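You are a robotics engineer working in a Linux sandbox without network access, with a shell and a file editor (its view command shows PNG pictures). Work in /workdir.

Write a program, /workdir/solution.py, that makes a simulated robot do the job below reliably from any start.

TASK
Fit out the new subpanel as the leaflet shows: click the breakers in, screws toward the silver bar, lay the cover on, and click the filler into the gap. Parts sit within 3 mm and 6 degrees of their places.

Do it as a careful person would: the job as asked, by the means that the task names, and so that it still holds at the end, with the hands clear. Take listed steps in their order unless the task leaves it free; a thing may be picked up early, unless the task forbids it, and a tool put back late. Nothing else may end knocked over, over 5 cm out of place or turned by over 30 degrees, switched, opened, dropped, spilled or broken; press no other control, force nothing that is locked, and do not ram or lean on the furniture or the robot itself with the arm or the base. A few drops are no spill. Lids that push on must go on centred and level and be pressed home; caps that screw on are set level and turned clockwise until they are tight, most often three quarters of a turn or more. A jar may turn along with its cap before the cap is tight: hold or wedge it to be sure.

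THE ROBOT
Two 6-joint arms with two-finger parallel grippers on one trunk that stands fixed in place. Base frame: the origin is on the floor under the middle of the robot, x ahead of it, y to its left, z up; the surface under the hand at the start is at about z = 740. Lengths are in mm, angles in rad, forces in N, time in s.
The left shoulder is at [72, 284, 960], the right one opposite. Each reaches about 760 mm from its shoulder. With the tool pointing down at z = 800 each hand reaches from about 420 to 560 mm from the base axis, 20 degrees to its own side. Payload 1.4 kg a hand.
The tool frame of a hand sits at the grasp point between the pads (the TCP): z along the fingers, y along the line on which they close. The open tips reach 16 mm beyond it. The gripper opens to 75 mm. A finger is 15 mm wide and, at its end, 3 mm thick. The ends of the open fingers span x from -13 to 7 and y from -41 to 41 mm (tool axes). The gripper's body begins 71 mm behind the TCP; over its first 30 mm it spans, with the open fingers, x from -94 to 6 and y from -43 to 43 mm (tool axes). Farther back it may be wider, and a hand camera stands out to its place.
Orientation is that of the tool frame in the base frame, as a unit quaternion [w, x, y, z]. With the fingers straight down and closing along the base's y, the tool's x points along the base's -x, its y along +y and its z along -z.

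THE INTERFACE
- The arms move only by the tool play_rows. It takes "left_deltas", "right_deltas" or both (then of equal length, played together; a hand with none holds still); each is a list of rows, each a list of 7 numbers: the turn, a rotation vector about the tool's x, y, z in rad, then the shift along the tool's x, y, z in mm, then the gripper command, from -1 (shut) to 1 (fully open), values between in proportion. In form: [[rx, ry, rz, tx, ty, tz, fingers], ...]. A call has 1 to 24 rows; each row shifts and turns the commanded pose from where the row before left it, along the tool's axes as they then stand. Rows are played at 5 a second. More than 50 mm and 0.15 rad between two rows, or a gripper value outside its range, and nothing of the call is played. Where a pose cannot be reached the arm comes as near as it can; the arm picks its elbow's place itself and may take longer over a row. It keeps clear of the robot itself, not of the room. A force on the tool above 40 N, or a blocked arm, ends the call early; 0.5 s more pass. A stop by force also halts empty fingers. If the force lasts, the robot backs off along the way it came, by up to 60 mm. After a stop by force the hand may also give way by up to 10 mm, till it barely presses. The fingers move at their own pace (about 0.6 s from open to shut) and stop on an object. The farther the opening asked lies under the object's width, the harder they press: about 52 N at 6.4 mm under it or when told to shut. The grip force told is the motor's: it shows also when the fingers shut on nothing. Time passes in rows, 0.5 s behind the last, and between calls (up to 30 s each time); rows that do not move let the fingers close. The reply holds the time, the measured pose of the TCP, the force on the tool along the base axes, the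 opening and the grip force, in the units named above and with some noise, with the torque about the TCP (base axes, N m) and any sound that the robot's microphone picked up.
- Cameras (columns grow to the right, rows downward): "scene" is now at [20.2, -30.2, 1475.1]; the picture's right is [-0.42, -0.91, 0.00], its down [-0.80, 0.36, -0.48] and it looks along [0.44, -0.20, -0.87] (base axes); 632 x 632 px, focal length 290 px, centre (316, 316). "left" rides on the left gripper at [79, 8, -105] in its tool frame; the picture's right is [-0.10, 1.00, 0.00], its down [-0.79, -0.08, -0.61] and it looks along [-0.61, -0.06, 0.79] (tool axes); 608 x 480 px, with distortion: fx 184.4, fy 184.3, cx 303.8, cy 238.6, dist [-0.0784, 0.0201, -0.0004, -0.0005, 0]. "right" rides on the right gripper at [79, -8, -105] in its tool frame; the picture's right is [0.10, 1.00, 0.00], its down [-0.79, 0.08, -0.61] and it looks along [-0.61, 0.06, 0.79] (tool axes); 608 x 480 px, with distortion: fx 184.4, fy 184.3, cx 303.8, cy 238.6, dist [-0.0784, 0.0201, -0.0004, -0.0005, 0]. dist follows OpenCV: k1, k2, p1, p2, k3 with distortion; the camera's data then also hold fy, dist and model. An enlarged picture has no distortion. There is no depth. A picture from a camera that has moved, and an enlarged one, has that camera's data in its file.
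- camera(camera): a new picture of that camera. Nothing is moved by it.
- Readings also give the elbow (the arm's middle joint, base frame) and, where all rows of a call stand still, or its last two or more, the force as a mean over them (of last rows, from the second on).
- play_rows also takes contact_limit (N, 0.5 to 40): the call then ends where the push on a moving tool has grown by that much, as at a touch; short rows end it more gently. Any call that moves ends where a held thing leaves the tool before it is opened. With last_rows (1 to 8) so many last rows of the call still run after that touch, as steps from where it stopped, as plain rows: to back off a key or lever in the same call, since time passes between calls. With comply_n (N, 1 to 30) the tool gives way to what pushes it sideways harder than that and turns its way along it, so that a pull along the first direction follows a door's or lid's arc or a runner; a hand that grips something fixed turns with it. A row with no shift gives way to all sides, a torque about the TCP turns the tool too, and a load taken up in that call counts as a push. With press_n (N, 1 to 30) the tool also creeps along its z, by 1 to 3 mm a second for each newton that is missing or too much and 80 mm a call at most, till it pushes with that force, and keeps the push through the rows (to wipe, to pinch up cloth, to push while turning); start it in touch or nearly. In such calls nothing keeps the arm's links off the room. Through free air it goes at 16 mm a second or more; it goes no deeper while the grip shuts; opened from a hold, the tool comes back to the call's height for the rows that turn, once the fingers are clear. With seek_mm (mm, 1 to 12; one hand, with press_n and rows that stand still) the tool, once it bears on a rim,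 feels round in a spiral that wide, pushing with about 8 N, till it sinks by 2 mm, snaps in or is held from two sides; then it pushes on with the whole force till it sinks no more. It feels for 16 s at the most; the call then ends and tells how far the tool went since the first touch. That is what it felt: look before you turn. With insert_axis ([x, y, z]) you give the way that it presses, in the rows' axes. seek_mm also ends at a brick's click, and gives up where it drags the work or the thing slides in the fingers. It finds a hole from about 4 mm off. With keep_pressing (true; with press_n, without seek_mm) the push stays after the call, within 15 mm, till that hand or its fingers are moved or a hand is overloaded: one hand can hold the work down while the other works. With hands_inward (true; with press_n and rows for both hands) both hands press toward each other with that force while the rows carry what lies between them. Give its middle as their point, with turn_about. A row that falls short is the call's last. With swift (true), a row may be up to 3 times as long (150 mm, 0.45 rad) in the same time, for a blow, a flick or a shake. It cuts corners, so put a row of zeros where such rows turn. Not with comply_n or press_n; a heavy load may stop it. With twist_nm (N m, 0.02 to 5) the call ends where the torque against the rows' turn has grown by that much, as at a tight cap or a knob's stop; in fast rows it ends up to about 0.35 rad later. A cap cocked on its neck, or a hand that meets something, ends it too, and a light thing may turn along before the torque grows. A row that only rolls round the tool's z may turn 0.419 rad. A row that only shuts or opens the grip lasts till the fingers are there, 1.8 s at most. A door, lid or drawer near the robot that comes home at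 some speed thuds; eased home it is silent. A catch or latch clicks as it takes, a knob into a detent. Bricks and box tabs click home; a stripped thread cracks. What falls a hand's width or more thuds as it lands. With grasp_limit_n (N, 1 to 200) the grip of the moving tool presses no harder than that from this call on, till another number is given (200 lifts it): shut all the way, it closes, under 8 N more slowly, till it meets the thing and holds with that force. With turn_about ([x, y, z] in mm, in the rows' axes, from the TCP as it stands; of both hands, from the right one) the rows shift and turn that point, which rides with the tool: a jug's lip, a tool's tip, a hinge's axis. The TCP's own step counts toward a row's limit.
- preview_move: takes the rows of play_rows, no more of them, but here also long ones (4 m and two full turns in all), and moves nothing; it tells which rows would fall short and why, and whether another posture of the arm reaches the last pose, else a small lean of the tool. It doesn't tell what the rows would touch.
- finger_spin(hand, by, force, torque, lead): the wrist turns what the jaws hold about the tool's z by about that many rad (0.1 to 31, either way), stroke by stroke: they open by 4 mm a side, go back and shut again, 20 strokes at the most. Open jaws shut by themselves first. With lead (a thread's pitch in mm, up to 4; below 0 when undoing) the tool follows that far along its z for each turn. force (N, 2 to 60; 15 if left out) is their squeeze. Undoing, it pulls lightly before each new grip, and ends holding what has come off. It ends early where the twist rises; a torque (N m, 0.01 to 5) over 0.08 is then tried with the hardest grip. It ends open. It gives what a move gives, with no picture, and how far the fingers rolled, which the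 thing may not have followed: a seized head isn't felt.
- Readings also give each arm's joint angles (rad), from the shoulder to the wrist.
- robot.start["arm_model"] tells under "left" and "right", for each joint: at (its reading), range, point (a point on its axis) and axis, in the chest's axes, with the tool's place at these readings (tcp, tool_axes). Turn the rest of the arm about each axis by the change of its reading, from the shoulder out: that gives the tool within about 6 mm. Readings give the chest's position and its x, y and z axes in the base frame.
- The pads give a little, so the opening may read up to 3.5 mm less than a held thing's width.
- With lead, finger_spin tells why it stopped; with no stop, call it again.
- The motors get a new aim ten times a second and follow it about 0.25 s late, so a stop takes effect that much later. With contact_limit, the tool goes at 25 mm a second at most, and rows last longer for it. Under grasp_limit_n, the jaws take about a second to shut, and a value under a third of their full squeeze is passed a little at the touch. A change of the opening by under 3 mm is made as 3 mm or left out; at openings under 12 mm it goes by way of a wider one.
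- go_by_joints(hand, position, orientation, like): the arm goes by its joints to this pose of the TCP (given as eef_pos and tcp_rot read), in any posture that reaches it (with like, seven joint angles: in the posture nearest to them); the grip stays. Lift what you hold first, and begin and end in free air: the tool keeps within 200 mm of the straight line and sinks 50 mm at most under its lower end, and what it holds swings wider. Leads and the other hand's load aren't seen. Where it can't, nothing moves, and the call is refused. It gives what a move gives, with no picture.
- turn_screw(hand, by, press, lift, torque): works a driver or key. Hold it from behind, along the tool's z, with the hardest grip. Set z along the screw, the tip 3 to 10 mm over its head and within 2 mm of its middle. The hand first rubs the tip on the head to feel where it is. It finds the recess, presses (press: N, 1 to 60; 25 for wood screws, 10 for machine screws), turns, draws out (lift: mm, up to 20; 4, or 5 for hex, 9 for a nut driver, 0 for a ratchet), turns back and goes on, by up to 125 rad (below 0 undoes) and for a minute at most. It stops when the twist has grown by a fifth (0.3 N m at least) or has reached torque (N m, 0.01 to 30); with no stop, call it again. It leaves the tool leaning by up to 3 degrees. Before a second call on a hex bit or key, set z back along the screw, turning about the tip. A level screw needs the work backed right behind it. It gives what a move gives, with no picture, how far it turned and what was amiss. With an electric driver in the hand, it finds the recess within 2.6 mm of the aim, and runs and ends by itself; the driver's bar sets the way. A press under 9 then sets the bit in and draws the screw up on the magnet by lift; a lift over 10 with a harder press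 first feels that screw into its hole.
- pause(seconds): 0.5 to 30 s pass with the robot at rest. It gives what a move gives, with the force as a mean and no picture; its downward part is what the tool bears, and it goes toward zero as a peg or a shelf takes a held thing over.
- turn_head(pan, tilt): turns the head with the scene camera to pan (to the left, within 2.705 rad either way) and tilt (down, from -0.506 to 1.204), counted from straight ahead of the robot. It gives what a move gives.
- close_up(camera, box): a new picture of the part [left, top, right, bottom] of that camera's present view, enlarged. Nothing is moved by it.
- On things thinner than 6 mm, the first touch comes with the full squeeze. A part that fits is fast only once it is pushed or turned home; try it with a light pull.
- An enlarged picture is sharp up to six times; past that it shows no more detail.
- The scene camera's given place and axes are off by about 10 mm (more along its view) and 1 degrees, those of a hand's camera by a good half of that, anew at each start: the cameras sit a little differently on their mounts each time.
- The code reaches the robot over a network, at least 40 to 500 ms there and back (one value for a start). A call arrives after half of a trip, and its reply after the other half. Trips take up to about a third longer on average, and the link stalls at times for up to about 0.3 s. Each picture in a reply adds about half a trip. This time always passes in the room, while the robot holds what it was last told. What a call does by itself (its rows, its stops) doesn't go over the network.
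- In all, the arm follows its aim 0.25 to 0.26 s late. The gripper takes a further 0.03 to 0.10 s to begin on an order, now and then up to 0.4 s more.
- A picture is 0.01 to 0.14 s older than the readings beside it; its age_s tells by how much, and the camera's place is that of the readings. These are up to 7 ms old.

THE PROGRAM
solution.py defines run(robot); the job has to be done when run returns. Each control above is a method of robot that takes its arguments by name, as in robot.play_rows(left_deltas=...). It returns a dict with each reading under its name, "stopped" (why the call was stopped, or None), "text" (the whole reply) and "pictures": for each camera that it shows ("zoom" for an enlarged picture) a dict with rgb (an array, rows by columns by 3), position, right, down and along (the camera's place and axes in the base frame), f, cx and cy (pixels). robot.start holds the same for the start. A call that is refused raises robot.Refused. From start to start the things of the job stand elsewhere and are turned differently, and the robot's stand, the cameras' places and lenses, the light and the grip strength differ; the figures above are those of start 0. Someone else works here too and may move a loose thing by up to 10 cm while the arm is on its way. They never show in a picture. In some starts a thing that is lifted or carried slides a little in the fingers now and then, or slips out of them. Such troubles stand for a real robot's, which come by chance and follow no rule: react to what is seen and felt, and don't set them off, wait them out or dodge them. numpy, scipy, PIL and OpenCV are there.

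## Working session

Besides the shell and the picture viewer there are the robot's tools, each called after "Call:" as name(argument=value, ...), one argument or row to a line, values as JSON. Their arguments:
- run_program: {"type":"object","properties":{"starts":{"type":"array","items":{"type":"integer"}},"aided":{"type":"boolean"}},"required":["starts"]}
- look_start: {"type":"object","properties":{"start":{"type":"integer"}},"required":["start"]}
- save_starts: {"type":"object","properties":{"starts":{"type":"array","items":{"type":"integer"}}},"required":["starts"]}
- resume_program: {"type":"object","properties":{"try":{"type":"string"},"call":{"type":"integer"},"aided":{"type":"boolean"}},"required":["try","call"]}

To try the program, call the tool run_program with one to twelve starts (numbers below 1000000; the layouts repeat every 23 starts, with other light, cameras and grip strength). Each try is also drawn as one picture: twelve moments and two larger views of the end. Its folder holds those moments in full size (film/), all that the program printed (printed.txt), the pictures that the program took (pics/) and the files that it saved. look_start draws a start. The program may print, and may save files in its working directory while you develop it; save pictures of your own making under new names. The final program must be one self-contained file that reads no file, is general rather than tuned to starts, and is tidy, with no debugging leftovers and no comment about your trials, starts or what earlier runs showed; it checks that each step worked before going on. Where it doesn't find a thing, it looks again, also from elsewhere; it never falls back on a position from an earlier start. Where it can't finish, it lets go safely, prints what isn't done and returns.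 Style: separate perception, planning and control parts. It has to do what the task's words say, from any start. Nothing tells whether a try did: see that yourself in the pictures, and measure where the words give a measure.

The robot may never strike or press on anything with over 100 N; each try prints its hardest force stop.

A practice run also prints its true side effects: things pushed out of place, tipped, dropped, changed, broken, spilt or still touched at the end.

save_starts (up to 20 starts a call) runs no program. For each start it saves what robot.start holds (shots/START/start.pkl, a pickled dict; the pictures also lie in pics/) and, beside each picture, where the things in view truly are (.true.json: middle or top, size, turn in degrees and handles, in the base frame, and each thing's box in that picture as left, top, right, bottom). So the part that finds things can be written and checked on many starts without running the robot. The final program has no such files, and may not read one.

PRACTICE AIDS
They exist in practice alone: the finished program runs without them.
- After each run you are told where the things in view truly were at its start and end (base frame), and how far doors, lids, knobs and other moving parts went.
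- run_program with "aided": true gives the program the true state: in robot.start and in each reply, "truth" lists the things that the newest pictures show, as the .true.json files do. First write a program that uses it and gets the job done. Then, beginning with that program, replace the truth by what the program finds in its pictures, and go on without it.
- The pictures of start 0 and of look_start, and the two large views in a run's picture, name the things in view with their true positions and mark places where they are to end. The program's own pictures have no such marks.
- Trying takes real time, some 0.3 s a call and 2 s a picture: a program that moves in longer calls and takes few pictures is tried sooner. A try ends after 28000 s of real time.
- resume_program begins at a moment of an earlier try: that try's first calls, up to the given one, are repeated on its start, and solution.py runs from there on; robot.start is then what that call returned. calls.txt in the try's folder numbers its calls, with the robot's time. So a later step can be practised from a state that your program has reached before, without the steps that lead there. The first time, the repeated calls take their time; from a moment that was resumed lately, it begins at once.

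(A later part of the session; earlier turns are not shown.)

```bash
cd /workdir; cat src/h_eyes.py src/k_survey.py
```

```text
# ======================================================================================
# Perception: keeping track of things
# ======================================================================================

RESTING = np.r_[0.3, 0.3, 0.4, np.radians([0.3, 0.3, 0.3])]
NO_SOLIDS = np.zeros((0, 6, 4))


def zoom_box(lens, local, least):
    """The part of a picture that holds some points given in the camera's frame."""
    size = np.array([lens.width, lens.height], float)
    pixels = np.clip(lens.pixels(local[local[:, 2] > 0.35 * np.linalg.norm(local, axis=1)]), 0, size)
    if not len(pixels):
        return None
    share = np.clip((np.ptp(pixels, axis=0) / size).max(), least, 0.9)
    middle = np.clip((pixels.min(0) + pixels.max(0)) / 2, share * size / 2, (1 - share / 2) * size)
    return [*(middle - share * size / 2), *(middle + share * size / 2)]


def padded(points, margin):
    return (points[:, None] + margin * np.concatenate([np.eye(3), -np.eye(3)])).reshape(-1, 3)


def calibrate_mount(arm):
    """Find the camera's true place on the hand from the outline of the fingers."""
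    view = arm.snapshot([204, 170, 404, 328])
    view.T, outline = arm.mount_told, finger_outline(arm.read("finger_gap"))
    depths = [pose(None, view.T[:3, 2] * d) for d in range(-18, 19, 3)]
    fit = max((fit_shape(view, outline, T, freedom(6, 0.4), (8, 4, 3), pivot=view.T[:3, 3], prior=np.eye(4))
               for _, T in EdgeMaps(view, 3).best_shifts(outline, depths, 80)[:4]), key=lambda f: f.score)
    if fit.score > 0.6:
        arm.mount = inv(fit.T) @ arm.mount_told
    return fit.score > 0.6


class Eyes:
    """Keeps the belief about the things in step with what the cameras see."""

    def __init__(self, belief, things):
        self.belief, self.things = belief, things
        self.rng = np.random.default_rng(0)

    def screens(self, sensor, view, but):
        """Solids that may hide a thing from a camera."""
        solids = [sensor.screens(view, but)]
        for thing in self.things:
            if thing is not but and thing.anchor is not None:
                solids.append(moved_solids(thing.shape.solids, thing.T, 1.0))
        return np.concatenate(solids)

    def shoot(self, arm, points, margin):
        camera = arm.pose() @ arm.mount
        return arm.snapshot(zoom_box(arm.lens, apply(inv(camera), padded(points, margin)), 0.25))

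    def doubt(self, sensor, thing):
        return np.linalg.norm(self.belief.relation(sensor, thing, RESTING)[1][:, :3], 2)

    def best_fit(self, view, shape, T, spread, pivot, solids, slides=()):
        """The best fit within the spread round a pose; slides are tried along a shape that repeats in x."""
        refine = lambda start, reaches: fit_shape(view, shape, start, spread, reaches, solids, pivot, T)
        span = 3.5 * np.linalg.norm(spread[:, :3], 2) * view.f[0] / np.linalg.norm(pivot - view.T[:3, 3])
        starts = [T]
        if span > 8:
            trials = [T] + [nudged(T, x @ spread, pivot) for x in self.rng.normal(size=(24, 6))]
            starts += [found for _, found in EdgeMaps(view, 3).best_shifts(shape, trials, min(span, 150), solids)[:3]]
        fit = max((refine(start, (8, 4, 3)) for start in starts), key=lambda f: f.merit)
        if len(slides) and fit.score:
            poses = [shifted(fit.T, fit.T[:3, 0] * d) for d in slides]
            best = poses[Edges(view, shape, fit.T, 0, solids).ratings(poses).argmax()]
            fit = max(fit, refine(best, (3, 2)), key=lambda f: f.merit)
        return fit

    def look(self, sensor, thing, view=None):
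        """Find a resting thing near where it is expected. Gives the picture, or None if it is not there."""
        if view is None:
            view = self.shoot(sensor, thing.corners, 20 + 2.5 * self.doubt(sensor, thing))
        H, spread = self.belief.relation(sensor, thing, RESTING)
        solids = self.screens(sensor, view, thing)
        slides = np.arange(-30, 30.1, 0.75) if thing.kind == "panel" else ()
        fit = self.best_fit(view, thing.shape, thing.T, spread, thing.middle, solids, slides)
        if fit.merit < 0.4:
            return None
        self.belief.absorb(H, spread, fit.step, fit.information)
        sensor.aim(view)
        thing.examine(view, self.screens(sensor, view, thing))
        return view

    def look_in_hand(self, arm, view=None, doubt=1.0):
        """Find how the load sits between the fingers."""
        shape = arm.load.shape
        if view is None:
            view = self.shoot(arm, apply(arm.pose() @ arm.hold, shape.corners), 15)
        spread = freedom((2 * doubt, 0.4, 2 * doubt), (1, 3 * doubt, 1), view.tool[:3, :3])
        fit = self.best_fit(view, shape, view.tool @ arm.hold, spread, apply(view.tool, PAD),
                            self.screens(arm, view, arm.load))
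        if fit.merit < 0.35:
            return None
        arm.hold = inv(view.tool) @ fit.T
        return view
# ======================================================================================
# Perception: the survey of the table with the head's camera
# ======================================================================================

def plan_view(tiles):
    """Enlarged pictures joined into one that looks straight down, a pixel to a millimetre of table."""
    eye, width, height = tiles[0].told[:3, 3], 1700, 950
    picture = {"f": eye[2] - TABLE, "cx": 700 - eye[1], "cy": 1100 - eye[0], "position": eye,
               "right": -EY, "down": -EX, "along": -EZ, "rgb": np.zeros((height, width, 3), np.uint8)}
    plan = View(picture)
    corners = np.array([[400, 300], [1200, 300], [1200, 800], [400, 800]], np.float32)
    total, weight = np.zeros((height, width, 3), np.float32), np.full((height, width), 1e-6, np.float32)
    for tile in tiles:
        warp = cv2.getPerspectiveTransform(tile.project(plan.on_plane(corners, TABLE)).astype(np.float32), corners)
        ramp = lambda n: np.minimum(np.arange(n), np.arange(n)[::-1]).astype(np.float32) ** 2
        feather = cv2.warpPerspective(np.minimum.outer(ramp(tile.height), ramp(tile.width)), warp, (width, height))
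        total += feather[..., None] * cv2.warpPerspective(tile.rgb, warp, (width, height), flags=cv2.INTER_CUBIC)
        weight += feather
    return View({**picture, "rgb": (total / weight[..., None]).astype(np.uint8)})


def distinct(points, distance):
    """Indices of the points that lie apart from all earlier ones."""
    kept = []
    for k, point in enumerate(points):
        if all(np.linalg.norm((point - points[j])[:2]) > distance for j in kept):
            kept.append(k)
    return kept


class Survey:
    """One search of the whole table. What is accounted for is erased, so that the rest stands out."""

    UPRIGHT, ON_SIDE, ON_END = np.eye(3), rot_y(90), rot_x(90)

    def __init__(self, eyes, head, arms):
        self.eyes, self.head, self.view = eyes, head, plan_view(head.tiles())
        head.aim(self.view)
        self.coarse, self.fine = EdgeMaps(self.view, 5), EdgeMaps(self.view, 3)
        for arm in arms:
            self.erase(padded(apply(arm.pose(), hand_spheres(OPEN)[:, :3]), 45))

    def erase(self, points):
        self.coarse.erase(points)
        self.fine.erase(points)

    def confirm(self, thing):
        """Whether a thing is where it is believed to be."""
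        if thing.anchor is None or self.eyes.look(self.head, thing, self.view) is None:
            return False
        self.erase(padded(thing.corners, 0 if isinstance(thing, Breaker) else 3))
        return True

    def sweep(self, maps, shape, rest, headings, pitch, depths):
        """Likely poses of a shape all over the table, best first."""
        found = []
        for x, y in itertools.product(depths, np.arange(-800, 600, pitch)):
            poses = [shifted(spun(rest, shape.middle, h), [x, y, 0]) for h in headings]
            found += maps.best_shifts(shape, poses, 0.6 * pitch, None, EZ)[:5]
        poses = [T for _, T in sorted(found, key=lambda f: -f[0])]
        return [poses[k] for k in distinct([apply(T, shape.middle) for T in poses], 30)]

    def polish(self, shape, poses, span):
        """The best fit on the table near any of some poses."""
        solids = self.eyes.screens(self.head, self.view, None)
        fits = [fit_shape(self.view, shape, T, freedom((8, 8, 1.5), (0.5, 0.5, 5)), (7, 4, 3), solids)
                for _, T in self.fine.best_shifts(shape, poses, span, solids, EZ)[:2]]
        if not fits:
            return 0.0, poses[0]
        fit = max(fits, key=lambda f: f.score)
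        turn = twist_between(poses[0], fit.T, np.zeros(3))
        level = spun(poses[0], shape.middle, heading(rot(turn[3:])[:, 0]))
        return min(fit.score, 1.25 * fit.least), shifted(level, (apply(fit.T, shape.middle) - apply(level, shape.middle)) * [1, 1, 0])

    def find_large(self, thing):
        rest = pose(None, TABLE * EZ)
        poses = self.sweep(self.coarse, thing.shape, rest, range(0, 360, 6), 300, (400, 680))
        turns = [a + b for a in (0, -4, -2, 2, 4) for b in (0, 180)]
        fits = [self.polish(thing.shape, [spun(T, thing.shape.middle, a) for a in turns], 25) for T in poses[:4]]
        return self.adopt(thing, max(fits, key=lambda f: f[0])[1])

    def find_leaflet(self, thing):
        rest = pose(rot_z(-90) @ rot_x(64), TABLE * EZ)
        poses = self.sweep(self.coarse, thing.shape, rest, range(-18, 19, 3), 300, (750,))
        fits = [self.polish(thing.shape, [spun(T, thing.shape.middle, a) for a in (0, -2, 2)], 25) for T in poses[:4]]
        score, T = max(fits, key=lambda f: f[0])
        if score > 0.35:
            thing.put(T, 20, 3)
            self.erase(thing.corners)
        return score > 0.35

    def adopt(self, thing, T):
        thing.put(T, 20, 5)
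        if not self.confirm(thing):
            thing.anchor = None
        return thing.anchor is not None

    def small_fits(self, shapes, rests, limit):
        """For likely spots one after the other, the best score, shape and pose."""
        lists = [self.sweep(self.fine, shapes[0], resting(shapes[0], R), range(0, 360, 15), 200, (280, 490, 700))
                 for R in rests[:2]]
        spots = [apply(T, shapes[0].middle) for rank in itertools.zip_longest(*lists) for T in rank if T is not None]
        for k in distinct(spots, 25)[:limit]:
            guesses = []
            for shape, R in itertools.product(shapes, rests):
                poses = [spun(resting(shape, R, spots[k]), shape.middle, h) for h in range(0, 360, 12)]
                guesses += [(score, shape, T) for score, T in self.fine.best_shifts(shape, poses, 36, None, EZ)[:1]]
            best = sorted(guesses, key=lambda g: -g[0])[:3]
            fits = [(*self.polish(shape, [spun(T @ end, shape.middle, a) for a in (0, -5, 5)], 9), shape)
                    for score, shape, T in best if score > 0.2 for end in (np.eye(4), HALF_TURN)]
            if fits:
                yield max(fits, key=lambda f: f[0])

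    def find_breakers(self, breakers):
        """Find as many breakers as are missing and tell their kinds apart."""
        shapes, found = sorted({b.shape for b in breakers}, key=lambda s: s.blocks[0].half[0]), []
        solids = self.eyes.screens(self.head, self.view, None)
        for score, T, shape in self.small_fits(shapes, (self.ON_SIDE, self.UPRIGHT, self.ON_END), 70):
            middle = apply(T, shape.middle)
            if score > 0.49 and all(np.linalg.norm(middle - apply(K, s.middle)) > 35 for K, s, _ in found):
                found.append((T, shape, colour_misfits(self.view, shape, T, solids)))
                self.erase(middle + 0.9 * (apply(T, shape.corners) - middle))
            if len(found) == len(breakers):
                break
        costs = np.array([[misfits[b.kind] + 9 * (shape is not b.shape) for b in breakers] for _, shape, misfits in found])
        for i, k in zip(*linear_sum_assignment(costs.reshape(len(found), len(breakers)))):
            T, breakers[k].sureness = found[i][0], 0.0
            self.adopt(breakers[k], resting(breakers[k].shape, T[:3, :3], apply(T, found[i][1].middle)))

    def find_filler(self, filler):
        solids, best = self.eyes.screens(self.head, self.view, None), (0.5, None)
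        for score, T, shape in self.small_fits([filler.shape], (self.UPRIGHT, self.ON_SIDE), 60):
            body, ground = body_tones(self.view, shape, T, solids)
            if np.mean(body - ground) < -0.3 and score > best[0]:
                best = (score, T)
            if best[0] > 0.65:
                break
        if best[1] is not None:
            self.adopt(filler, best[1])
```

```bash
cd /workdir; cat src/i_plan.py src/j_route.py src/l_push.py src/m_site.py
```

```text
# ======================================================================================
# Planning: clearance and paths
# ======================================================================================

class Obstacles:
    """The table and a set of boxes above it."""

    def __init__(self, blocks):
        self.middles, self.halves, self.axes = (
            np.array([getattr(b, key) for b in blocks], np.float32) for key in ("middle", "half", "axes"))
        self.reach = np.einsum("bij,bj->bi", np.abs(self.axes), self.halves)

    def clearance(self, centres, radii, cap=30.0, table=True):
        """For each row of spheres the least room left, up to the cap."""
        room = np.full(centres.shape[:2], cap, np.float32)
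        if table:
            room = np.minimum(room, centres[..., 2] - radii - TABLE)
        flat, room = centres.reshape(-1, 3).astype(np.float32), room.reshape(-1)
        radii = np.broadcast_to(radii, centres.shape[:2]).reshape(-1)
        low, high = (flat - radii[:, None]).min(0) - cap, (flat + radii[:, None]).max(0) + cap
        for k in np.flatnonzero(((self.middles + self.reach > low) & (self.middles - self.reach < high)).all(1)):
            d = np.abs((flat - self.middles[k]) @ self.axes[k]) - self.halves[k]
            outside = np.maximum(d, 0)
            depth = np.sqrt(np.einsum("pi,pi->p", outside, outside)) + np.minimum(d.max(1), 0)
            room = np.minimum(room, depth - radii)
        return room.reshape(centres.shape[:2]).min(1)

    def room(self, poses, spheres, **options):
        """The same for spheres that ride with each of a stack of poses."""
        centres = spheres[:, :3] @ poses[:, :3, :3].transpose(0, 2, 1) + poses[:, None, :3, 3]
        return self.clearance(centres, spheres[:, 3], **options)


def filled(shape, size=14.0):
    """Spheres that fill a shape's blocks."""
    spheres = []
    for block in shape.blocks:
        radius = min(block.half.min(), size / 2)
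        lines = [np.linspace(radius - h, h - radius, 1 + int(np.ceil(2 * (h - radius) / size))) for h in block.half]
        grid = np.stack(np.meshgrid(*lines), -1).reshape(-1, 3)
        spheres.append(np.column_stack([block.middle + grid @ block.axes.T, np.full(len(grid), radius)]))
    return np.concatenate(spheres)


def joint_line(a, b, step=0.06):
    return a + np.linspace(0, 1, 2 + int(np.abs(b - a).max() / step))[:, None] * (b - a)


def find_path(arm, obstacles, spheres, goal, rng, margin=14.0):
    """Tool poses along straight lines in joint space from where the arm is to the goal, or None."""
    start, end = arm.solve(np.array([arm.pose(), goal]))[0]

    def room(line):
        poses = arm.place(line)
        links, radii = link_spheres(arm.solve(poses)[3])
        return np.minimum(obstacles.room(poses, spheres), obstacles.clearance(links, radii, table=False))

    ends = np.array([start, end])
    tips, slack = arm.place(ends)[:, :3, 3], room(ends) - 1.5

    def clear(a, b):
        line = joint_line(a, b, 0.03)
        away = np.linalg.norm(arm.place(line)[:, None, :3, 3] - tips, axis=-1)
        return (room(line) >= np.minimum((slack + 0.15 * away).min(1), margin)).all()

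    def lifted(q, amount):
        return np.clip(q + amount * np.array([0, -0.45, 0.1, 0.05, 0, 0]), *(arm.kin.limits + [0.05, -0.05]).T)

    routes = [[]] + [[lifted(start, a), lifted(end, a)] for a in (0.3, 0.6, 1.0, 1.5)]
    for k in range(150):
        spread = np.array([0.1, 0.15, 0.25, 0.25, 0.2, 0.3]) * (0.4 + k / 75)
        routes.append([lifted(q + rng.normal(size=6) * spread, rng.uniform(0.2, 1.5)) for q in ends])
    for route in routes:
        stops = [start, *route, end]
        if all(clear(a, b) for a, b in zip(stops, stops[1:])):
            line = np.concatenate([joint_line(a, b, 0.09)[1:] for a, b in zip(stops, stops[1:])])
            return [*arm.place(line[:-1]), goal]
    return None
# ======================================================================================
# Planning: grasps, and routes of a part from grasp to grasp by way of the table
# ======================================================================================

BACK_OFF = 35.0


class Grasp:
    """The tool's pose in a part's frame, closing across a block of it."""

    def __init__(self, block, axis, approach, flip, anchor, retreat, others, spare=16.0):
        closing = np.eye(3)[axis] * (-1 if flip else 1)
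        R = np.column_stack([np.cross(closing, approach), closing, approach])
        self.T, self.width = pose(R, anchor - R @ PAD), 2 * block.half[axis]
        self.opening = min(self.width + spare, OPEN)
        spheres = np.concatenate([hand_spheres(self.width), hand_spheres(self.opening)])
        for _ in range(6):
            room = min((b.depth(apply(self.T, spheres[:, :3])) - spheres[:, 3]).min() for b in others)
            self.T = shifted(self.T, retreat * max(1.2 - room, 0))
        lines = [[m] if k == axis else np.arange(m - h + 0.5, m + h, 1.0)
                 for k, (m, h) in enumerate(zip(block.middle, block.half))]
        points = np.stack(np.meshgrid(*lines), -1).reshape(-1, 3)
        x, _, z = apply(inv(self.T), points).T
        covered = points[(z < TIP - 1) & (x < 8) & (x > finger_back(z))]
        self.area = np.count_nonzero((z < TIP - 1) & (z > -12) & (x < 8) & (x > finger_back(z)))
        self.footprint = (covered.min(0) + covered.max(0)) / 2 if len(covered) else anchor
        self.penalty = 0.0


def leaning_grasps(block, axis, leans, height, others, spare=16.0, depth=0.0):
    """Grasps across a block from above, leaning about the line on which the fingers close."""
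    sideways = np.eye(3)[1 - axis]
    grasps = []
    for flip, lean in itertools.product((False, True), np.radians(sorted({*leans, *np.negative(leans)}))):
        anchor = np.r_[block.middle[:2], height] + sideways * np.sin(lean) * depth
        grasps.append(Grasp(block, axis, -np.sin(lean) * sideways - np.cos(lean) * EZ, flip, anchor, EZ, others, spare))
    return grasps


def firm(grasps, least, ample):
    for grasp in grasps:
        grasp.penalty += 0.35 * max(0, ample - grasp.area) / (ample - least)
    return [g for g in grasps if g.area >= least]


def breaker_grasps(shape):
    body, nose, toggle = shape.blocks
    grasps = leaning_grasps(nose, 1, (0, 12, 24, 35), 56, [body, toggle])
    for grasp in grasps:
        grasp.T = shifted(grasp.T, -grasp.footprint[0] * EX)
    grasps += leaning_grasps(nose, 1, (45, 52, 58, 66, 78, 90), 56, [body, toggle], depth=nose.half[0] - 15.5)
    for flip, side, end, lean in itertools.product((False, True), (1, -1), (1, -1), (0, 20, 35, 48)):
        approach = rot_z(side * end * lean) @ (-side * EX)
        anchor = np.array([side * (body.half[0] - 13), end * 27, 26])
        grasps.append(Grasp(body, 2, approach, flip, anchor, end * EY, [nose, toggle]))
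        grasps[-1].penalty = 0.2
    return firm(grasps, 95, 130)


def cover_grasps(shape):
    corners = np.concatenate([b.corners() for b in shape.blocks[4:]])
    collar = Block(*np.stack([corners.min(0), corners.max(0)], 1))
    return firm(leaning_grasps(collar, 1, (0, 12, 24, 33), collar.low[2] + 4, shape.blocks[:4]), 90, 130)


def filler_grasps(shape):
    plug, flange, handle = shape.blocks
    grasps = [g for axis in (0, 1) for g in leaning_grasps(handle, axis, (0, 12, 24, 35, 45, 52), 14, [flange], 14 - 4 * (1 - axis))]
    return firm(grasps, 60, 95)


def shortfall(value, least, ample):
    """A cost that grows as a margin shrinks, and has no bound under the least one."""
    return np.where(value < least, np.inf, np.maximum(ample - value, 0) ** 2 / (ample - least) ** 2)


def backed(poses, distance):
    return shifted(poses, -distance * poses[..., :3, 2])


def guarded(opening):
    """The hand's spheres, with more to spare round its body than round its fingertips."""
    spheres = hand_spheres(opening)
    spheres[:, 3] += np.clip(-spheres[:, 2] / 25, 0, 4)
    return spheres


def strain(arm, tools, lift=25.0):
    """The cost of working at each of a stack of tool poses, by the arm's reach and joints."""
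    cost = np.zeros(len(tools))
    for poses in (tools, backed(tools, BACK_OFF), raised(tools, lift)):
        alive = np.isfinite(cost)
        if alive.any():
            _, reach, turn, _ = arm.solve(poses[alive])
            cost[alive] = np.maximum(cost[alive], 0.6 * shortfall(reach, 4, 30) + 0.6 * shortfall(turn, 0.05, 0.25))
    return cost


def crowding(arm, obstacles, tools, grasp):
    """The cost of working at each of a stack of tool poses, by the room round hand and arm."""
    wide, shut = guarded(grasp.opening), guarded(grasp.width)
    room = np.min([obstacles.room(backed(tools, d), wide) for d in (0, BACK_OFF / 2, BACK_OFF)]
                  + [obstacles.room(raised(tools, h), shut) + 0.5 for h in (0, 12, 30)], 0)
    links = obstacles.clearance(*link_spheres(arm.solve(tools)[3]), table=False)
    return 0.8 * shortfall(np.minimum(room, links), 2, 9)


class Router:
    """Finds the cheapest series of picks and set-downs that brings a part to a goal."""

    def __init__(self, arms, shape, grasps, rests, spots):
        self.shape, self.body = shape, filled(shape)
        self.holds = [(arm, grasp) for arm in arms for grasp in grasps]
        turned = np.array([pose(rot_z(yaw)) for yaw in range(0, 360, 20)])
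        level = Obstacles([Block(sym(1), sym(1), sym(1))])
        self.places, self.strain = [], []
        for rest in (resting(shape, R) for R in rests):
            places = np.concatenate([shifted(turned @ rest, [x, y, 0]) for x, y in spots])
            costs = np.full((len(places), len(self.holds)), np.inf, np.float32)
            for k, (arm, grasp) in enumerate(self.holds):
                room = level.room((rest @ grasp.T)[None], guarded(grasp.opening))[0]
                near = np.linalg.norm(places[:, :2, 3] - arm.kin.base[:2], axis=1) < 640
                if room >= 2:
                    costs[near, k] = strain(arm, places[near] @ grasp.T) + grasp.penalty + 0.8 * shortfall(room, 2, 9)
            useful = np.isfinite(costs).any(1)
            self.places.append(places[useful])
            self.strain.append(costs[useful])
        self.places, self.strain = np.concatenate(self.places), np.concatenate(self.strain)

    def costs_at(self, T, obstacles, lift=25.0, among=None):
        """The cost of each hold with the part at one pose."""
        costs = np.full(len(self.holds), np.inf)
        for k in range(len(costs)) if among is None else np.flatnonzero(np.isfinite(among)):
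            arm, grasp = self.holds[k]
            tool = (T @ grasp.T)[None]
            if tool[0, 2, 2] < -0.2:
                cost = strain(arm, tool, lift)[0] + grasp.penalty
                if np.isfinite(cost):
                    costs[k] = cost + crowding(arm, obstacles, tool, grasp)[0]
        return costs

    def route(self, start, goal, obstacles, fewest=0):
        """From the costs of the holds at start and goal: the total cost and the (hold, place) steps."""
        free = obstacles.room(self.places, np.array([[*self.shape.middle, 0]]), cap=200, table=False)
        radius = np.sort(np.ptp(self.shape.corners, axis=0))[1] / 2
        rows = np.flatnonzero(free > radius + 12)
        costs = self.strain[rows] + (0.3 * np.maximum(radius + 90 - free[rows], 0) / 80)[:, None]
        checked = set()
        for _ in range(400):
            to_go, choices = [goal], []
            for _ in range(4):
                leave = costs + to_go[-1]
                via = costs + (leave.min(1) + 1.0)[:, None]
                choices.append((via.argmin(0), leave.argmin(1)))
                to_go.append(via.min(0))
            totals = start + np.array(to_go)
            totals[:fewest] = np.inf
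            depth, hold = np.unravel_index(totals.argmin(), totals.shape)
            if not np.isfinite(totals.min()):
                break
            steps = []
            for place_for, hold_for in choices[:depth][::-1]:
                steps.append((hold, place_for[hold]))
                hold = hold_for[place_for[hold]]
            unchecked = [row for _, row in steps if row not in checked]
            if not unchecked:
                return totals.min(), [(k, self.places[rows[row]]) for k, row in steps] + [(hold, None)]
            for row in unchecked:
                checked.add(row)
                T = self.places[rows[row]]
                fits = obstacles.room(T[None], self.body, table=False)[0] > 15
                costs[row] = np.maximum(costs[row], self.costs_at(T, obstacles, among=costs[row])) if fits else np.inf
        return np.inf, []
# ======================================================================================
# Planning: sliding a thing over the table with the shut fingers
# ======================================================================================

POSTURES = np.array([rot_z(swing) @ rot_y(elevation - 90) @ DOWN @ rot_z(roll)
                     for swing in (-22, 0, 22) for elevation in (20, 25, 31, 38, 46, 56, 70, 85)
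                     for roll in (-90, -65, -35, 0, 35, 65, 90)])


class Face:
    """A place on an upright face of a thing where a fingertip may push."""

    def __init__(self, point, normal, top, bite):
        self.point, self.normal, self.top, self.tip = point, normal, top, max(TABLE + 3, top - bite)


def faces_of(thing, blocks, bite):
    faces, T = [], thing.T
    for block in (b.moved(T) for b in blocks):
        up = int(np.abs(block.axes[2]).argmax())
        top = block.middle[2] + block.half[up]
        for k, sign in itertools.product({0, 1, 2} - {up}, (1, -1)):
            normal, along = sign * block.axes[:, k], 3 - k - up
            span = max(block.half[along] - 5, 0)
            tipping = top - TABLE > 0.75 * np.ptp(thing.corners @ normal) / 2 + 12
            for s in np.linspace(-span, span, 1 + 2 * int(np.ceil(np.sqrt(span) / 2))):
                point = block.middle + normal * block.half[k] + block.axes[:, along] * s
                face = Face(point, normal, top, top if tipping else bite)
                if thing.shape.depth(apply(inv(T), np.r_[(point + 5 * normal)[:2], face.tip + 3])) > 2:
                    faces.append(face)
    return faces


def sliding(thing, face, slant, length, steps=8):
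    """The motions of a thing, one step after the other, under a push that keeps its slant to a face."""
    size = np.ptp(thing.shape.corners @ thing.T[:3, :3].T, axis=0)
    force, lever = rot_z(slant) @ -face.normal, (face.point - thing.middle) * [1, 1, 0]
    turn = np.cross(lever, force) / (0.4 * np.hypot(*size[:2])) ** 2
    scale = min(length / np.linalg.norm(force + np.cross(turn, lever)), 0.4 / (abs(turn[2]) + 1e-9)) / steps
    step = nudged(np.eye(4), np.r_[force, turn] * scale, thing.middle)
    return np.array(list(itertools.accumulate([step] * steps, np.matmul)))


def touching(arm, face):
    """Tool poses, one for each posture, that touch a face, and how far each reaches past it."""
    R = rot_z(heading(face.point - arm.kin.base)) @ POSTURES
    fingers = hand_spheres(0)[:2 * len(FINGER)]
    centres, radii = fingers[:, :3] @ R.transpose(0, 2, 1), fingers[:, 3]
    height = face.tip - (centres[..., 2] - radii)[:, fingers[:, 2] > 5].min(1)
    below = centres[..., 2] + height[:, None] - 0.5 * radii < face.top
    ahead = np.where(below, radii - centres @ face.normal, -np.inf)
    first = ahead.argmax(1)
    contact = centres[np.arange(len(R)), first] - radii[first, None] * face.normal
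    tools = np.tile(np.eye(4), (len(R), 1, 1))
    tools[:, :3, :3], tools[:, :2, 3], tools[:, 2, 3] = R, face.point[:2] - contact[:, :2], height
    return tools, np.maximum((R @ PAD - contact) @ face.normal, 0)


def stroke_for(arm, face, way, own, others):
    """The cost and poses of the best posture for a push along a way: above the start, at it, and onward."""
    tools, overhang = touching(arm, face)
    offsets = [5 * face.normal + h * EZ for h in (45, 22, 10, 0)] + [p - face.point for p in way]
    cost = overhang / 60
    for offset in (offsets[0], offsets[3], offsets[-1]):
        _, reach, turn, _ = arm.solve(shifted(tools, offset))
        cost = cost + 0.3 * shortfall(reach, 2, 25) + 0.3 * shortfall(turn, 0.05, 0.25)
    spheres = guarded(0)
    for k in np.argsort(cost)[:min(40, np.isfinite(cost).sum())]:
        poses = np.array([shifted(tools[k], offset) for offset in offsets])
        room = min(own.room(poses[:4], spheres).min(), others.room(poses, spheres, table=False).min() - 3)
        if room > 1.5 and others.clearance(*link_spheres(arm.solve(poses)[3]), table=False).min() > 10:
            return cost[k], [poses[0], *poses[3:]]
    return np.inf, None


def plan_push(arms, thing, faces, others, wish, length):
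    """The push that lowers wish(poses) the most: arm, tool poses and the thing's new pose, or None."""
    T, body = thing.T, filled(thing.shape)
    own = Obstacles([b.moved(T) for b in thing.shape.blocks])
    least_room = min(8, others.room(T[None], body, table=False)[0] - 0.5)
    pushes = [(face, sliding(thing, face, slant, length)) for face in faces for slant in (0, -18, 18)
              if min(np.linalg.norm((face.point - arm.kin.base)[:2]) for arm in arms) < 770]
    gains = [wish(T[None]) - wish(motions @ T) for _, motions in pushes]
    best, plan = 0.5, None
    for k in np.argsort([-g.max() for g in gains]):
        face, motions = pushes[k]
        if gains[k].max() <= best:
            break
        free = np.cumprod(others.room(motions @ T, body, table=False) > least_room)
        last = int((gains[k] * free).argmax())
        gain = gains[k][last] * free[last]
        for arm in arms if gain > best else ():
            cost, tools = stroke_for(arm, face, [apply(M, face.point) for M in motions[:last + 1]], own, others)
            if gain / (1 + 0.5 * cost) > best:
                best, plan = gain / (1 + 0.5 * cost), (arm, tools, motions[last] @ T)
    return plan
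# ======================================================================================
# Planning: the things on the table, and what to do with them next
# ======================================================================================

SHELF = Block((-200, 160), sym(420), (0, 900))
WALL = Block((950, 1100), sym(1500), (0, 2000))
COVER_SEAT = pose(None, [0, 0, 61.0])
FILLER_SEAT = pose(None, [slot_x(GAP_SLOT), SLOT_LINE + 0.25, 74.3])


def breaker_seat(slot):
    return pose(None, [slot_x(slot), SLOT_LINE, SLOT_FLOOR])


class Site:
    """The things of the job. A part that is in its seat becomes a piece of the panel."""

    def __init__(self, belief, arms):
        self.arms = arms
        self.leaflet, self.panel = Thing(belief, "leaflet", leaflet_shape()), Thing(belief, "panel", panel_shape())
        self.cover, self.filler = Thing(belief, "cover", cover_shape()), Thing(belief, "filler", filler_shape())
        single, double = breaker_shape(12.6), breaker_shape(25.2)
        self.breakers = [Breaker(belief, kind, double if kind == "double" else single) for kind in LEAFLET.values()]
        self.things = [self.leaflet, self.panel, self.cover, self.filler, *self.breakers]
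        self.filled, self.routers, self.spots = [], {}, None

    def placed(self):
        return [t for t in self.things if t.anchor is not None]

    def loose(self, kind=None):
        return [b for b in self.breakers if b in self.things and kind in (None, b.kind)]

    def attach(self, part, seat):
        self.things.remove(part)
        self.panel.shape = self.panel.shape.joined(part.shape, seat)

    def obstacles(self, *but, more=()):
        blocks = [b.moved(T) for t, T in ((t, t.T) for t in self.placed() if t not in but) for b in t.shape.blocks]
        return Obstacles([*blocks, *more, SHELF, WALL])

    def mark_spots(self):
        """Spots for setting things down: in easy reach, and between things that stand on the table."""
        y = np.concatenate([t.corners[:, 1] for t in self.placed()])
        grid = np.array(list(itertools.product(range(270, 586, 45), np.arange(y.min() + 60, y.max() - 80, 45))))
        reach = np.min([np.linalg.norm(grid - arm.kin.base[:2], axis=1) for arm in self.arms], 0)
        self.spots = grid[reach < 540]

    def router(self, part):
        if part.shape not in self.routers:
            rests = [np.eye(3), rot_y(90), rot_y(-90)] if isinstance(part, Breaker) else [np.eye(3)]
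            grasps = {"cover": cover_grasps, "filler": filler_grasps}.get(part.kind, breaker_grasps)(part.shape)
            self.routers[part.shape] = Router(self.arms, part.shape, grasps, rests, self.spots)
        return self.routers[part.shape]

    def seats(self):
        """Each part that is still to go in, with its seat, and the slot of a breaker."""
        slots = [(self.loose(kind)[0], breaker_seat(s), s) for s, kind in LEAFLET.items() if s not in self.filled]
        rest = [(self.cover, COVER_SEAT, None), (self.filler, FILLER_SEAT, None)]
        return slots + [entry for entry in rest if entry[0] in self.things]

    def handy_panel_pose(self):
        """Where the panel should stand so that every seat is in easy reach."""
        steps = np.array([(x, y, 0) for x in range(0, -161, -20) for y in (0, -30, 30)])
        places = shifted(np.tile(self.panel.T, (len(steps), 1, 1)), steps)
        worst = np.zeros(len(places))
        for part, seat, _ in self.seats():
            costs = [strain(arm, places @ seat @ grasp.T, 80) + grasp.penalty + 2 * (1 + grasp.T[2, 2])
                     for arm, grasp in self.router(part).holds if grasp.T[2, 2] < -0.8]
            worst = np.maximum(worst, np.minimum(np.min(costs, 0), 5))
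        distance = np.linalg.norm(steps, axis=1)
        return places[np.argmin(worst + 0.004 * distance + 0.3 * (distance > 0))]

    def slot_order(self):
        """The slots from one end of the row to the other, whichever way leaves the hands more room."""
        def cost(order):
            total, before = 0.0, []
            for slot in order:
                part, T = self.loose(LEAFLET[slot])[0], self.panel.T @ breaker_seat(slot)
                obstacles = self.obstacles(*self.loose(), more=before)
                total += min(self.router(part).costs_at(T, obstacles, 80).min(), 9)
                before = before + [b.moved(T) for b in part.shape.blocks]
            return total
        return min(sorted(LEAFLET), sorted(LEAFLET, reverse=True), key=cost)

    def in_the_way(self, goal):
        """The lane that the panel sweeps on its way to a goal, and the loose things in it."""
        X, Y = np.abs(self.panel.shape.corners).max(0)[:2] + 12
        lane = [Block(sym(X), sym(Y), (0, 60), frame=blend(self.panel.T, goal, t)) for t in (0.25, 0.5, 0.75, 1)]
        side = unit(goal[:3, 3] - self.panel.T[:3, 3])
        things = [t for t in self.placed() if t not in (self.panel, self.leaflet)]
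        body = filled(self.panel.shape, 10)
        way = np.array([blend(self.panel.T, goal, t) for t in np.linspace(0, 1, 9)])
        rooms = [Obstacles([b.moved(t.T) for b in t.shape.blocks]).room(way, body, table=False) for t in things]
        return lane, [t for t, room in zip(things, rooms) if room.min() < min(room[0] - 1, 14)]

    def toward_hands(self, part, obstacles):
        """A wish for a thing to lie nearer to an arm, and in the open."""
        radius = np.linalg.norm(np.ptp(part.corners, axis=0)[:2]) / 2.8
        arm = min(self.arms, key=lambda a: np.linalg.norm((part.middle - a.kin.base)[:2]))
        low, high = self.spots.min(0), self.spots.max(0)

        def wish(poses):
            middles = (poses @ np.r_[part.shape.middle, 1])[:, :2]
            reach = np.linalg.norm(middles - arm.kin.base[:2], axis=1)
            room = obstacles.room(poses, np.array([[*part.shape.middle, radius]]), cap=70, table=False)
            outside = np.linalg.norm(middles - np.clip(middles, low, high + [300, 0]), axis=1)
            return np.abs(reach - np.clip(reach, 330, 430)) + 0.5 * (70 - room) + outside
        return wish

    def toward_pose(self, goal):
        def wish(poses):
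            turn = np.linalg.norm(poses[:, :3, 0] - goal[:3, 0], axis=1)
            return np.linalg.norm(poses[:, :3, 3] - goal[:3, 3], axis=1) + 120 * turn
        return wish
```

```bash
cd /workdir; cat src/g_robot.py; cat tmp/lib.py; cat tmp/off.py
```

```text
# ======================================================================================
# Control: the link to the robot and its arms
# ======================================================================================

class Link:
    """Makes the calls and keeps the newest readings."""

    def __init__(self, robot):
        self.robot, self.last, self.snaps = robot, dict(robot.start), 0

    def call(self, name, **arguments):
        reply = getattr(self.robot, name)(**arguments)
        self.last.update(reply)
        self.snaps += any(line.startswith("heard") and ("snap" in line or "click" in line)
                          for line in reply["text"].splitlines())
        return reply

    def picture(self, camera, box=None):
        if box is None:
            return View(self.call("camera", camera=camera)["pictures"][camera])
        return View(self.call("close_up", camera=camera, box=[float(b) for b in box])["pictures"]["zoom"])


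class Head:
    """The scene camera, whose true place is learnt along with the rest."""

    def __init__(self, link, belief):
        self.link, self.belief = link, belief
        self.part = belief.add(np.r_[10, 10, 14, np.radians([1, 1, 1])])

    def tiles(self):
        self.link.call("turn_head", pan=-0.15, tilt=0.95)
        return [self.link.picture("scene", [left, top, left + 170, top + 170])
                for top in (178, 332) for left in (0, 154, 308, 462)]

    def aim(self, view):
        self.position = view.told[:3, 3]
        view.T = nudged(view.told, self.belief.mean[self.part], self.position)

    def errors(self, pivot):
        return transport(pivot - self.position)

    def screens(self, view, but):
        return NO_SOLIDS


class Arm:
    """One arm. Poses are true ones; the errors of its readings are learnt from its camera."""

    OFFSETS = np.radians([0.5, 0.5, 0.8, 2.2, 2.0, 2.0])
    SAG = np.radians([0, 0.5, 1.0, 4.0, 4.0, 0]) / 1000
    BASE = np.array([10.0, 8.0, 4.0])
    LOCAL = np.r_[2.5, 2.5, 2.5, np.radians([0.7, 0.7, 0.7])]

    def __init__(self, link, belief, side):
        self.link, self.belief, self.side = link, belief, side
        self.kin = Kinematics(link.last["arm_model"][side], np.array(link.last["chest position"]))
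        self.lens = View(link.last["pictures"][side])
        self.mount_told = self.mount = inv(self.reading()) @ self.lens.told
        self.part = belief.add(np.r_[self.OFFSETS, self.SAG, self.BASE, self.LOCAL],
                               np.r_[np.zeros(6), self.SAG, np.zeros(9)])
        self.last_seen = self.joints()
        self.opening, self.load, self.hold = OPEN, None, None

    def read(self, key):
        return self.link.last[f"{self.side}_{key}"]

    def reading(self):
        w, x, y, z = self.read("tcp_rot")
        return pose(Rotation.from_quat([x, y, z, w]).as_matrix(), self.read("eef_pos"))

    def joints(self):
        return np.array(self.read("joint angles"))[Kinematics.JOINTS]

    def error_matrix(self, q, T):
        """The tool's twist for each unknown: joint offsets, sag, the arm's place and a local rest."""
        J = self.kin.jacobian(q)
        lever = -(transport(T[:3, :3] @ [-38, 0, -120]) @ J)[2]
        return np.hstack([J, J * lever, np.eye(6, 3), np.eye(6) * self.memory(q)])

    def memory(self, q):
        return np.exp(-np.linalg.norm(q - self.last_seen))

    def errors(self, pivot):
        T = self.reading()
        return transport(pivot - T[:3, 3]) @ self.error_matrix(self.joints(), T)

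    def corrected(self, T, q):
        return nudged(T, self.error_matrix(q, T) @ self.belief.mean[self.part], T[:3, 3])

    def pose(self):
        return self.corrected(self.reading(), self.joints())

    def order_for(self, T):
        """The reading at which the tool is truly at T."""
        order = T
        for _ in range(3):
            order = T @ inv(self.corrected(order, self.kin.inverse(order[None])[0][0])) @ order
        return order

    def base_shift(self):
        return self.belief.mean[self.part[12:15]]

    def solve(self, poses):
        """True joint angles, spare reach, spare turn and skeleton for a stack of poses."""
        q, reach, skeleton = self.kin.inverse(shifted(poses, -self.base_shift()))
        turn = np.minimum(self.kin.spare_turn(q), self.kin.spare_turn(q - self.belief.mean[self.part[:6]]))
        return q, reach, turn, skeleton + self.base_shift()

    def place(self, q):
        return shifted(self.kin.forward(q), self.base_shift())

    def snapshot(self, box=None):
        view = self.link.picture(self.side, box)
        q = self.joints()
        self.belief.fade(self.part[15:], self.memory(q), self.LOCAL)
        self.last_seen = q
        view.tool_told = view.told @ inv(self.mount_told)
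        self.aim(view)
        return view

    def aim(self, view):
        """Put the newest picture's camera where it is now believed to be."""
        view.tool = self.corrected(view.tool_told, self.last_seen)
        view.T = view.tool @ self.mount

    def screens(self, view, but):
        """The solids of the hand and its load."""
        solids = moved_solids(hand_solids(self.read("finger_gap")), view.tool)
        if self.load is None or self.load is but:
            return solids
        return np.concatenate([solids, moved_solids(self.load.shape.solids, view.tool @ self.hold, 1.0)])

    def grip_value(self):
        return float(np.clip(2 * self.opening / OPEN - 1, -1, 1))

    def rows(self, poses, step=40.0, turn=7.0):
        rows, A = [], self.reading()
        for T in poses:
            start, goal = A, self.order_for(T)
            distance, angle = gap(start, goal)
            count = max(1, int(np.ceil(max(distance / step, angle / turn))))
            for k in range(count):
                B = blend(start, goal, (k + 1) / count)
                move, A = inv(A) @ B, B
                rows.append([*rotvec(move[:3, :3]).tolist(), *move[:3, 3].tolist(), self.grip_value()])
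        return rows

    def play(self, rows, **options):
        for k in range(0, len(rows), 24):
            reply = self.link.call("play_rows", **{f"{self.side}_deltas": rows[k:k + 24]}, **options)
            if reply["stopped"]:
                break
        return reply

    def still(self, count, **options):
        return self.play([[0.0] * 6 + [self.grip_value()]] * count, **options)

    def follow(self, poses, step=40.0, turn=7.0, **options):
        return self.play(self.rows(poses, step, turn), **options)

    def settle(self, T, shift=0.6, turn=0.5, tries=3):
        for _ in range(tries):
            distance, angle = gap(self.pose(), T)
            if distance < shift and angle < turn:
                break
            self.follow([T])

    def set_opening(self, opening, **options):
        self.opening = opening
        return self.still(2, **options)
for _f in ('a_geom','b_kin','c_track','d_parts','e_hand','e2_colour','f_belief','h_eyes','k_survey','i_plan','j_route','l_push','m_site','g_robot'): exec(open(f'/workdir/src/{_f}.py').read())
import pickle,json,time,sys,glob
from PIL import Image
np.set_printoptions(precision=2,suppress=True,linewidth=200)
def quat_R(q): return Rotation.from_quat([q[1],q[2],q[3],q[0]]).as_matrix()
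def load(run): return pickle.load(open(f'/workdir/runs/{run}/log.pkl','rb'))
def tile(ims,out,cols=3,scale=1):
    H=max(i.shape[0] for i in ims);W=max(i.shape[1] for i in ims);rows=(len(ims)+cols-1)//cols
    M=np.zeros((H*rows,W*min(cols,len(ims)),3),np.uint8)
    for k,i in enumerate(ims): M[(k//cols)*H:(k//cols)*H+i.shape[0],(k%cols)*W:(k%cols)*W+i.shape[1]]=i
    if scale!=1: M=cv2.resize(M,None,fx=scale,fy=scale,interpolation=cv2.INTER_AREA)
    Image.fromarray(M).save(out)
def gam(im,g=.6): return (255*(im/255.)**g).astype(np.uint8)
def draw(view,shape,T,im=None,col=(0,255,0),solids=None,scale=1,g=.7):
    if im is None: im=cv2.resize(gam(view.rgb,g),None,fx=scale,fy=scale,interpolation=cv2.INTER_CUBIC)
    e=Edges(view,shape,T,3,solids)
    for p in e.pixels: cv2.circle(im,tuple(np.round(((p+.5)*scale-.5)*16).astype(int)),10,col,-1,cv2.LINE_AA,4)
    return im
def truth_pose(t): return pose(rot_z(t['yaw']),[t['centre'][0],t['centre'][1],740])
def calibrate(view,mount,opening):
    v=view; v.T=mount; sh=finger_outline(opening); em=EdgeMaps(v,3)
    c=em.best_shifts(sh,[pose(None,mount[:3,2]*d) for d in range(-15,16,3)],70)
    f=max((fit_shape(v,sh,T,freedom(5,.5),(8,4,3),pivot=mount[:3,3],prior=np.eye(4)) for s,T in c[:3]),key=lambda f:f.score)
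    return inv(f.T)@mount,f.score
exec(open('/workdir/tmp/lib.py').read()); exec(open('/workdir/tmp/maps.py').read().split('\n',1)[1].split("if __name__")[0])
def desc(h):
    arm,g=h; d=g.T[:3,2]; return arm.side[0]+('N%+.0f'%np.degrees(np.arctan2(-d[0]-d[1],-d[2])) if g.width<51 else 'H')
def world(n):
    class R: start=pickle.load(open(f'/workdir/shots/{n}/start.pkl','rb'))
    L=Link(R); B=Belief(); arms=[Arm(L,B,h) for h in('left','right')]; S=Site(B,arms); lay=pickle.load(open(f'/workdir/tmp/layout{n}.pkl','rb'))
    for t,(k,T) in zip(S.things,lay): t.put(T,1,1)
    S.mark_spots(); return S
def shove(S,part,wish,blocks,bite,length):
    t0=time.time(); p=plan_push(S.arms,part,faces_of(part,blocks,bite),S.obstacles(part),wish,length)
    if p is None: print('   NO PUSH',part.kind); return False
    m=part.middle; loc=apply(inv(part.T),apply(p[1][1],PAD)); part.put(p[2]); print('   push',part.kind,p[0].side,'at',loc.round(),'elev %.0f'%np.degrees(np.arcsin(-p[1][0][2,2])),m[:2].round(),'->',part.middle[:2].round(),'%.1fs'%(time.time()-t0)); return True
def bring(S,parts,goal,tag):
    t0=time.time(); Ro=S.router(parts[0])
    for k in range(8):
        rs=[(*Ro.route(Ro.costs_at(p.T,S.obstacles(p)),goal,S.obstacles(p)),p) for p in parts]
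        c,st,p=min(rs,key=lambda r:r[0])
        if np.isfinite(c): print(' ',tag,p.kind,'goal %.1f total %.1f'%(goal.min(),c),*[desc(Ro.holds[k]) for k,_ in st],'%.0fs'%(time.time()-t0)); return p,st
        p=min(parts,key=lambda p:S.toward_hands(p,S.obstacles(p))(p.T[None])[0])
        if not shove(S,p,S.toward_hands(p,S.obstacles(p)),p.shape.blocks,14,{'cover':90,'filler':30}.get(p.kind,50)): break
    print('  FAIL',tag,goal.min()); return p,None
if __name__=='__main__':
  for n in map(int,sys.argv[1:]):
    S=world(n); t0=time.time(); G=S.handy_panel_pose(); print('LAYOUT',n,S.panel.T[:2,3].round(),G[:2,3].round(),'%.0fs'%(time.time()-t0))
    if gap(G,S.panel.T)[0]>1:
        while True:
            lane,way=S.in_the_way(G)
            if not way: break
            p=way[0]; Ro=S.router(p); c,st=Ro.route(Ro.costs_at(p.T,S.obstacles(p)),np.zeros(len(Ro.holds)),S.obstacles(p,more=lane),1)
            if not st: print('  cannot clear',p.kind); S.things.remove(p); continue
            p.put(st[0][1]); print('  clear',p.kind,desc(Ro.holds[st[0][0]]),p.middle.round())
        while gap(G,S.panel.T)[0]>15 and shove(S,S.panel,S.toward_pose(G),S.panel.shape.blocks[:4],16,130): pass
    for slot in S.slot_order():
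        ps=S.loose(LEAFLET[slot]); goal=S.router(ps[0]).costs_at(S.panel.T@breaker_seat(slot),S.obstacles(),80)
        p,st=bring(S,ps,goal,slot); S.attach(p,breaker_seat(slot)); S.filled.append(slot)
    for p,seat in ((S.cover,COVER_SEAT),(S.filler,FILLER_SEAT)):
        goal=S.router(p).costs_at(S.panel.T@seat,S.obstacles(p),60); bring(S,[p],goal,''); S.attach(p,seat)
```

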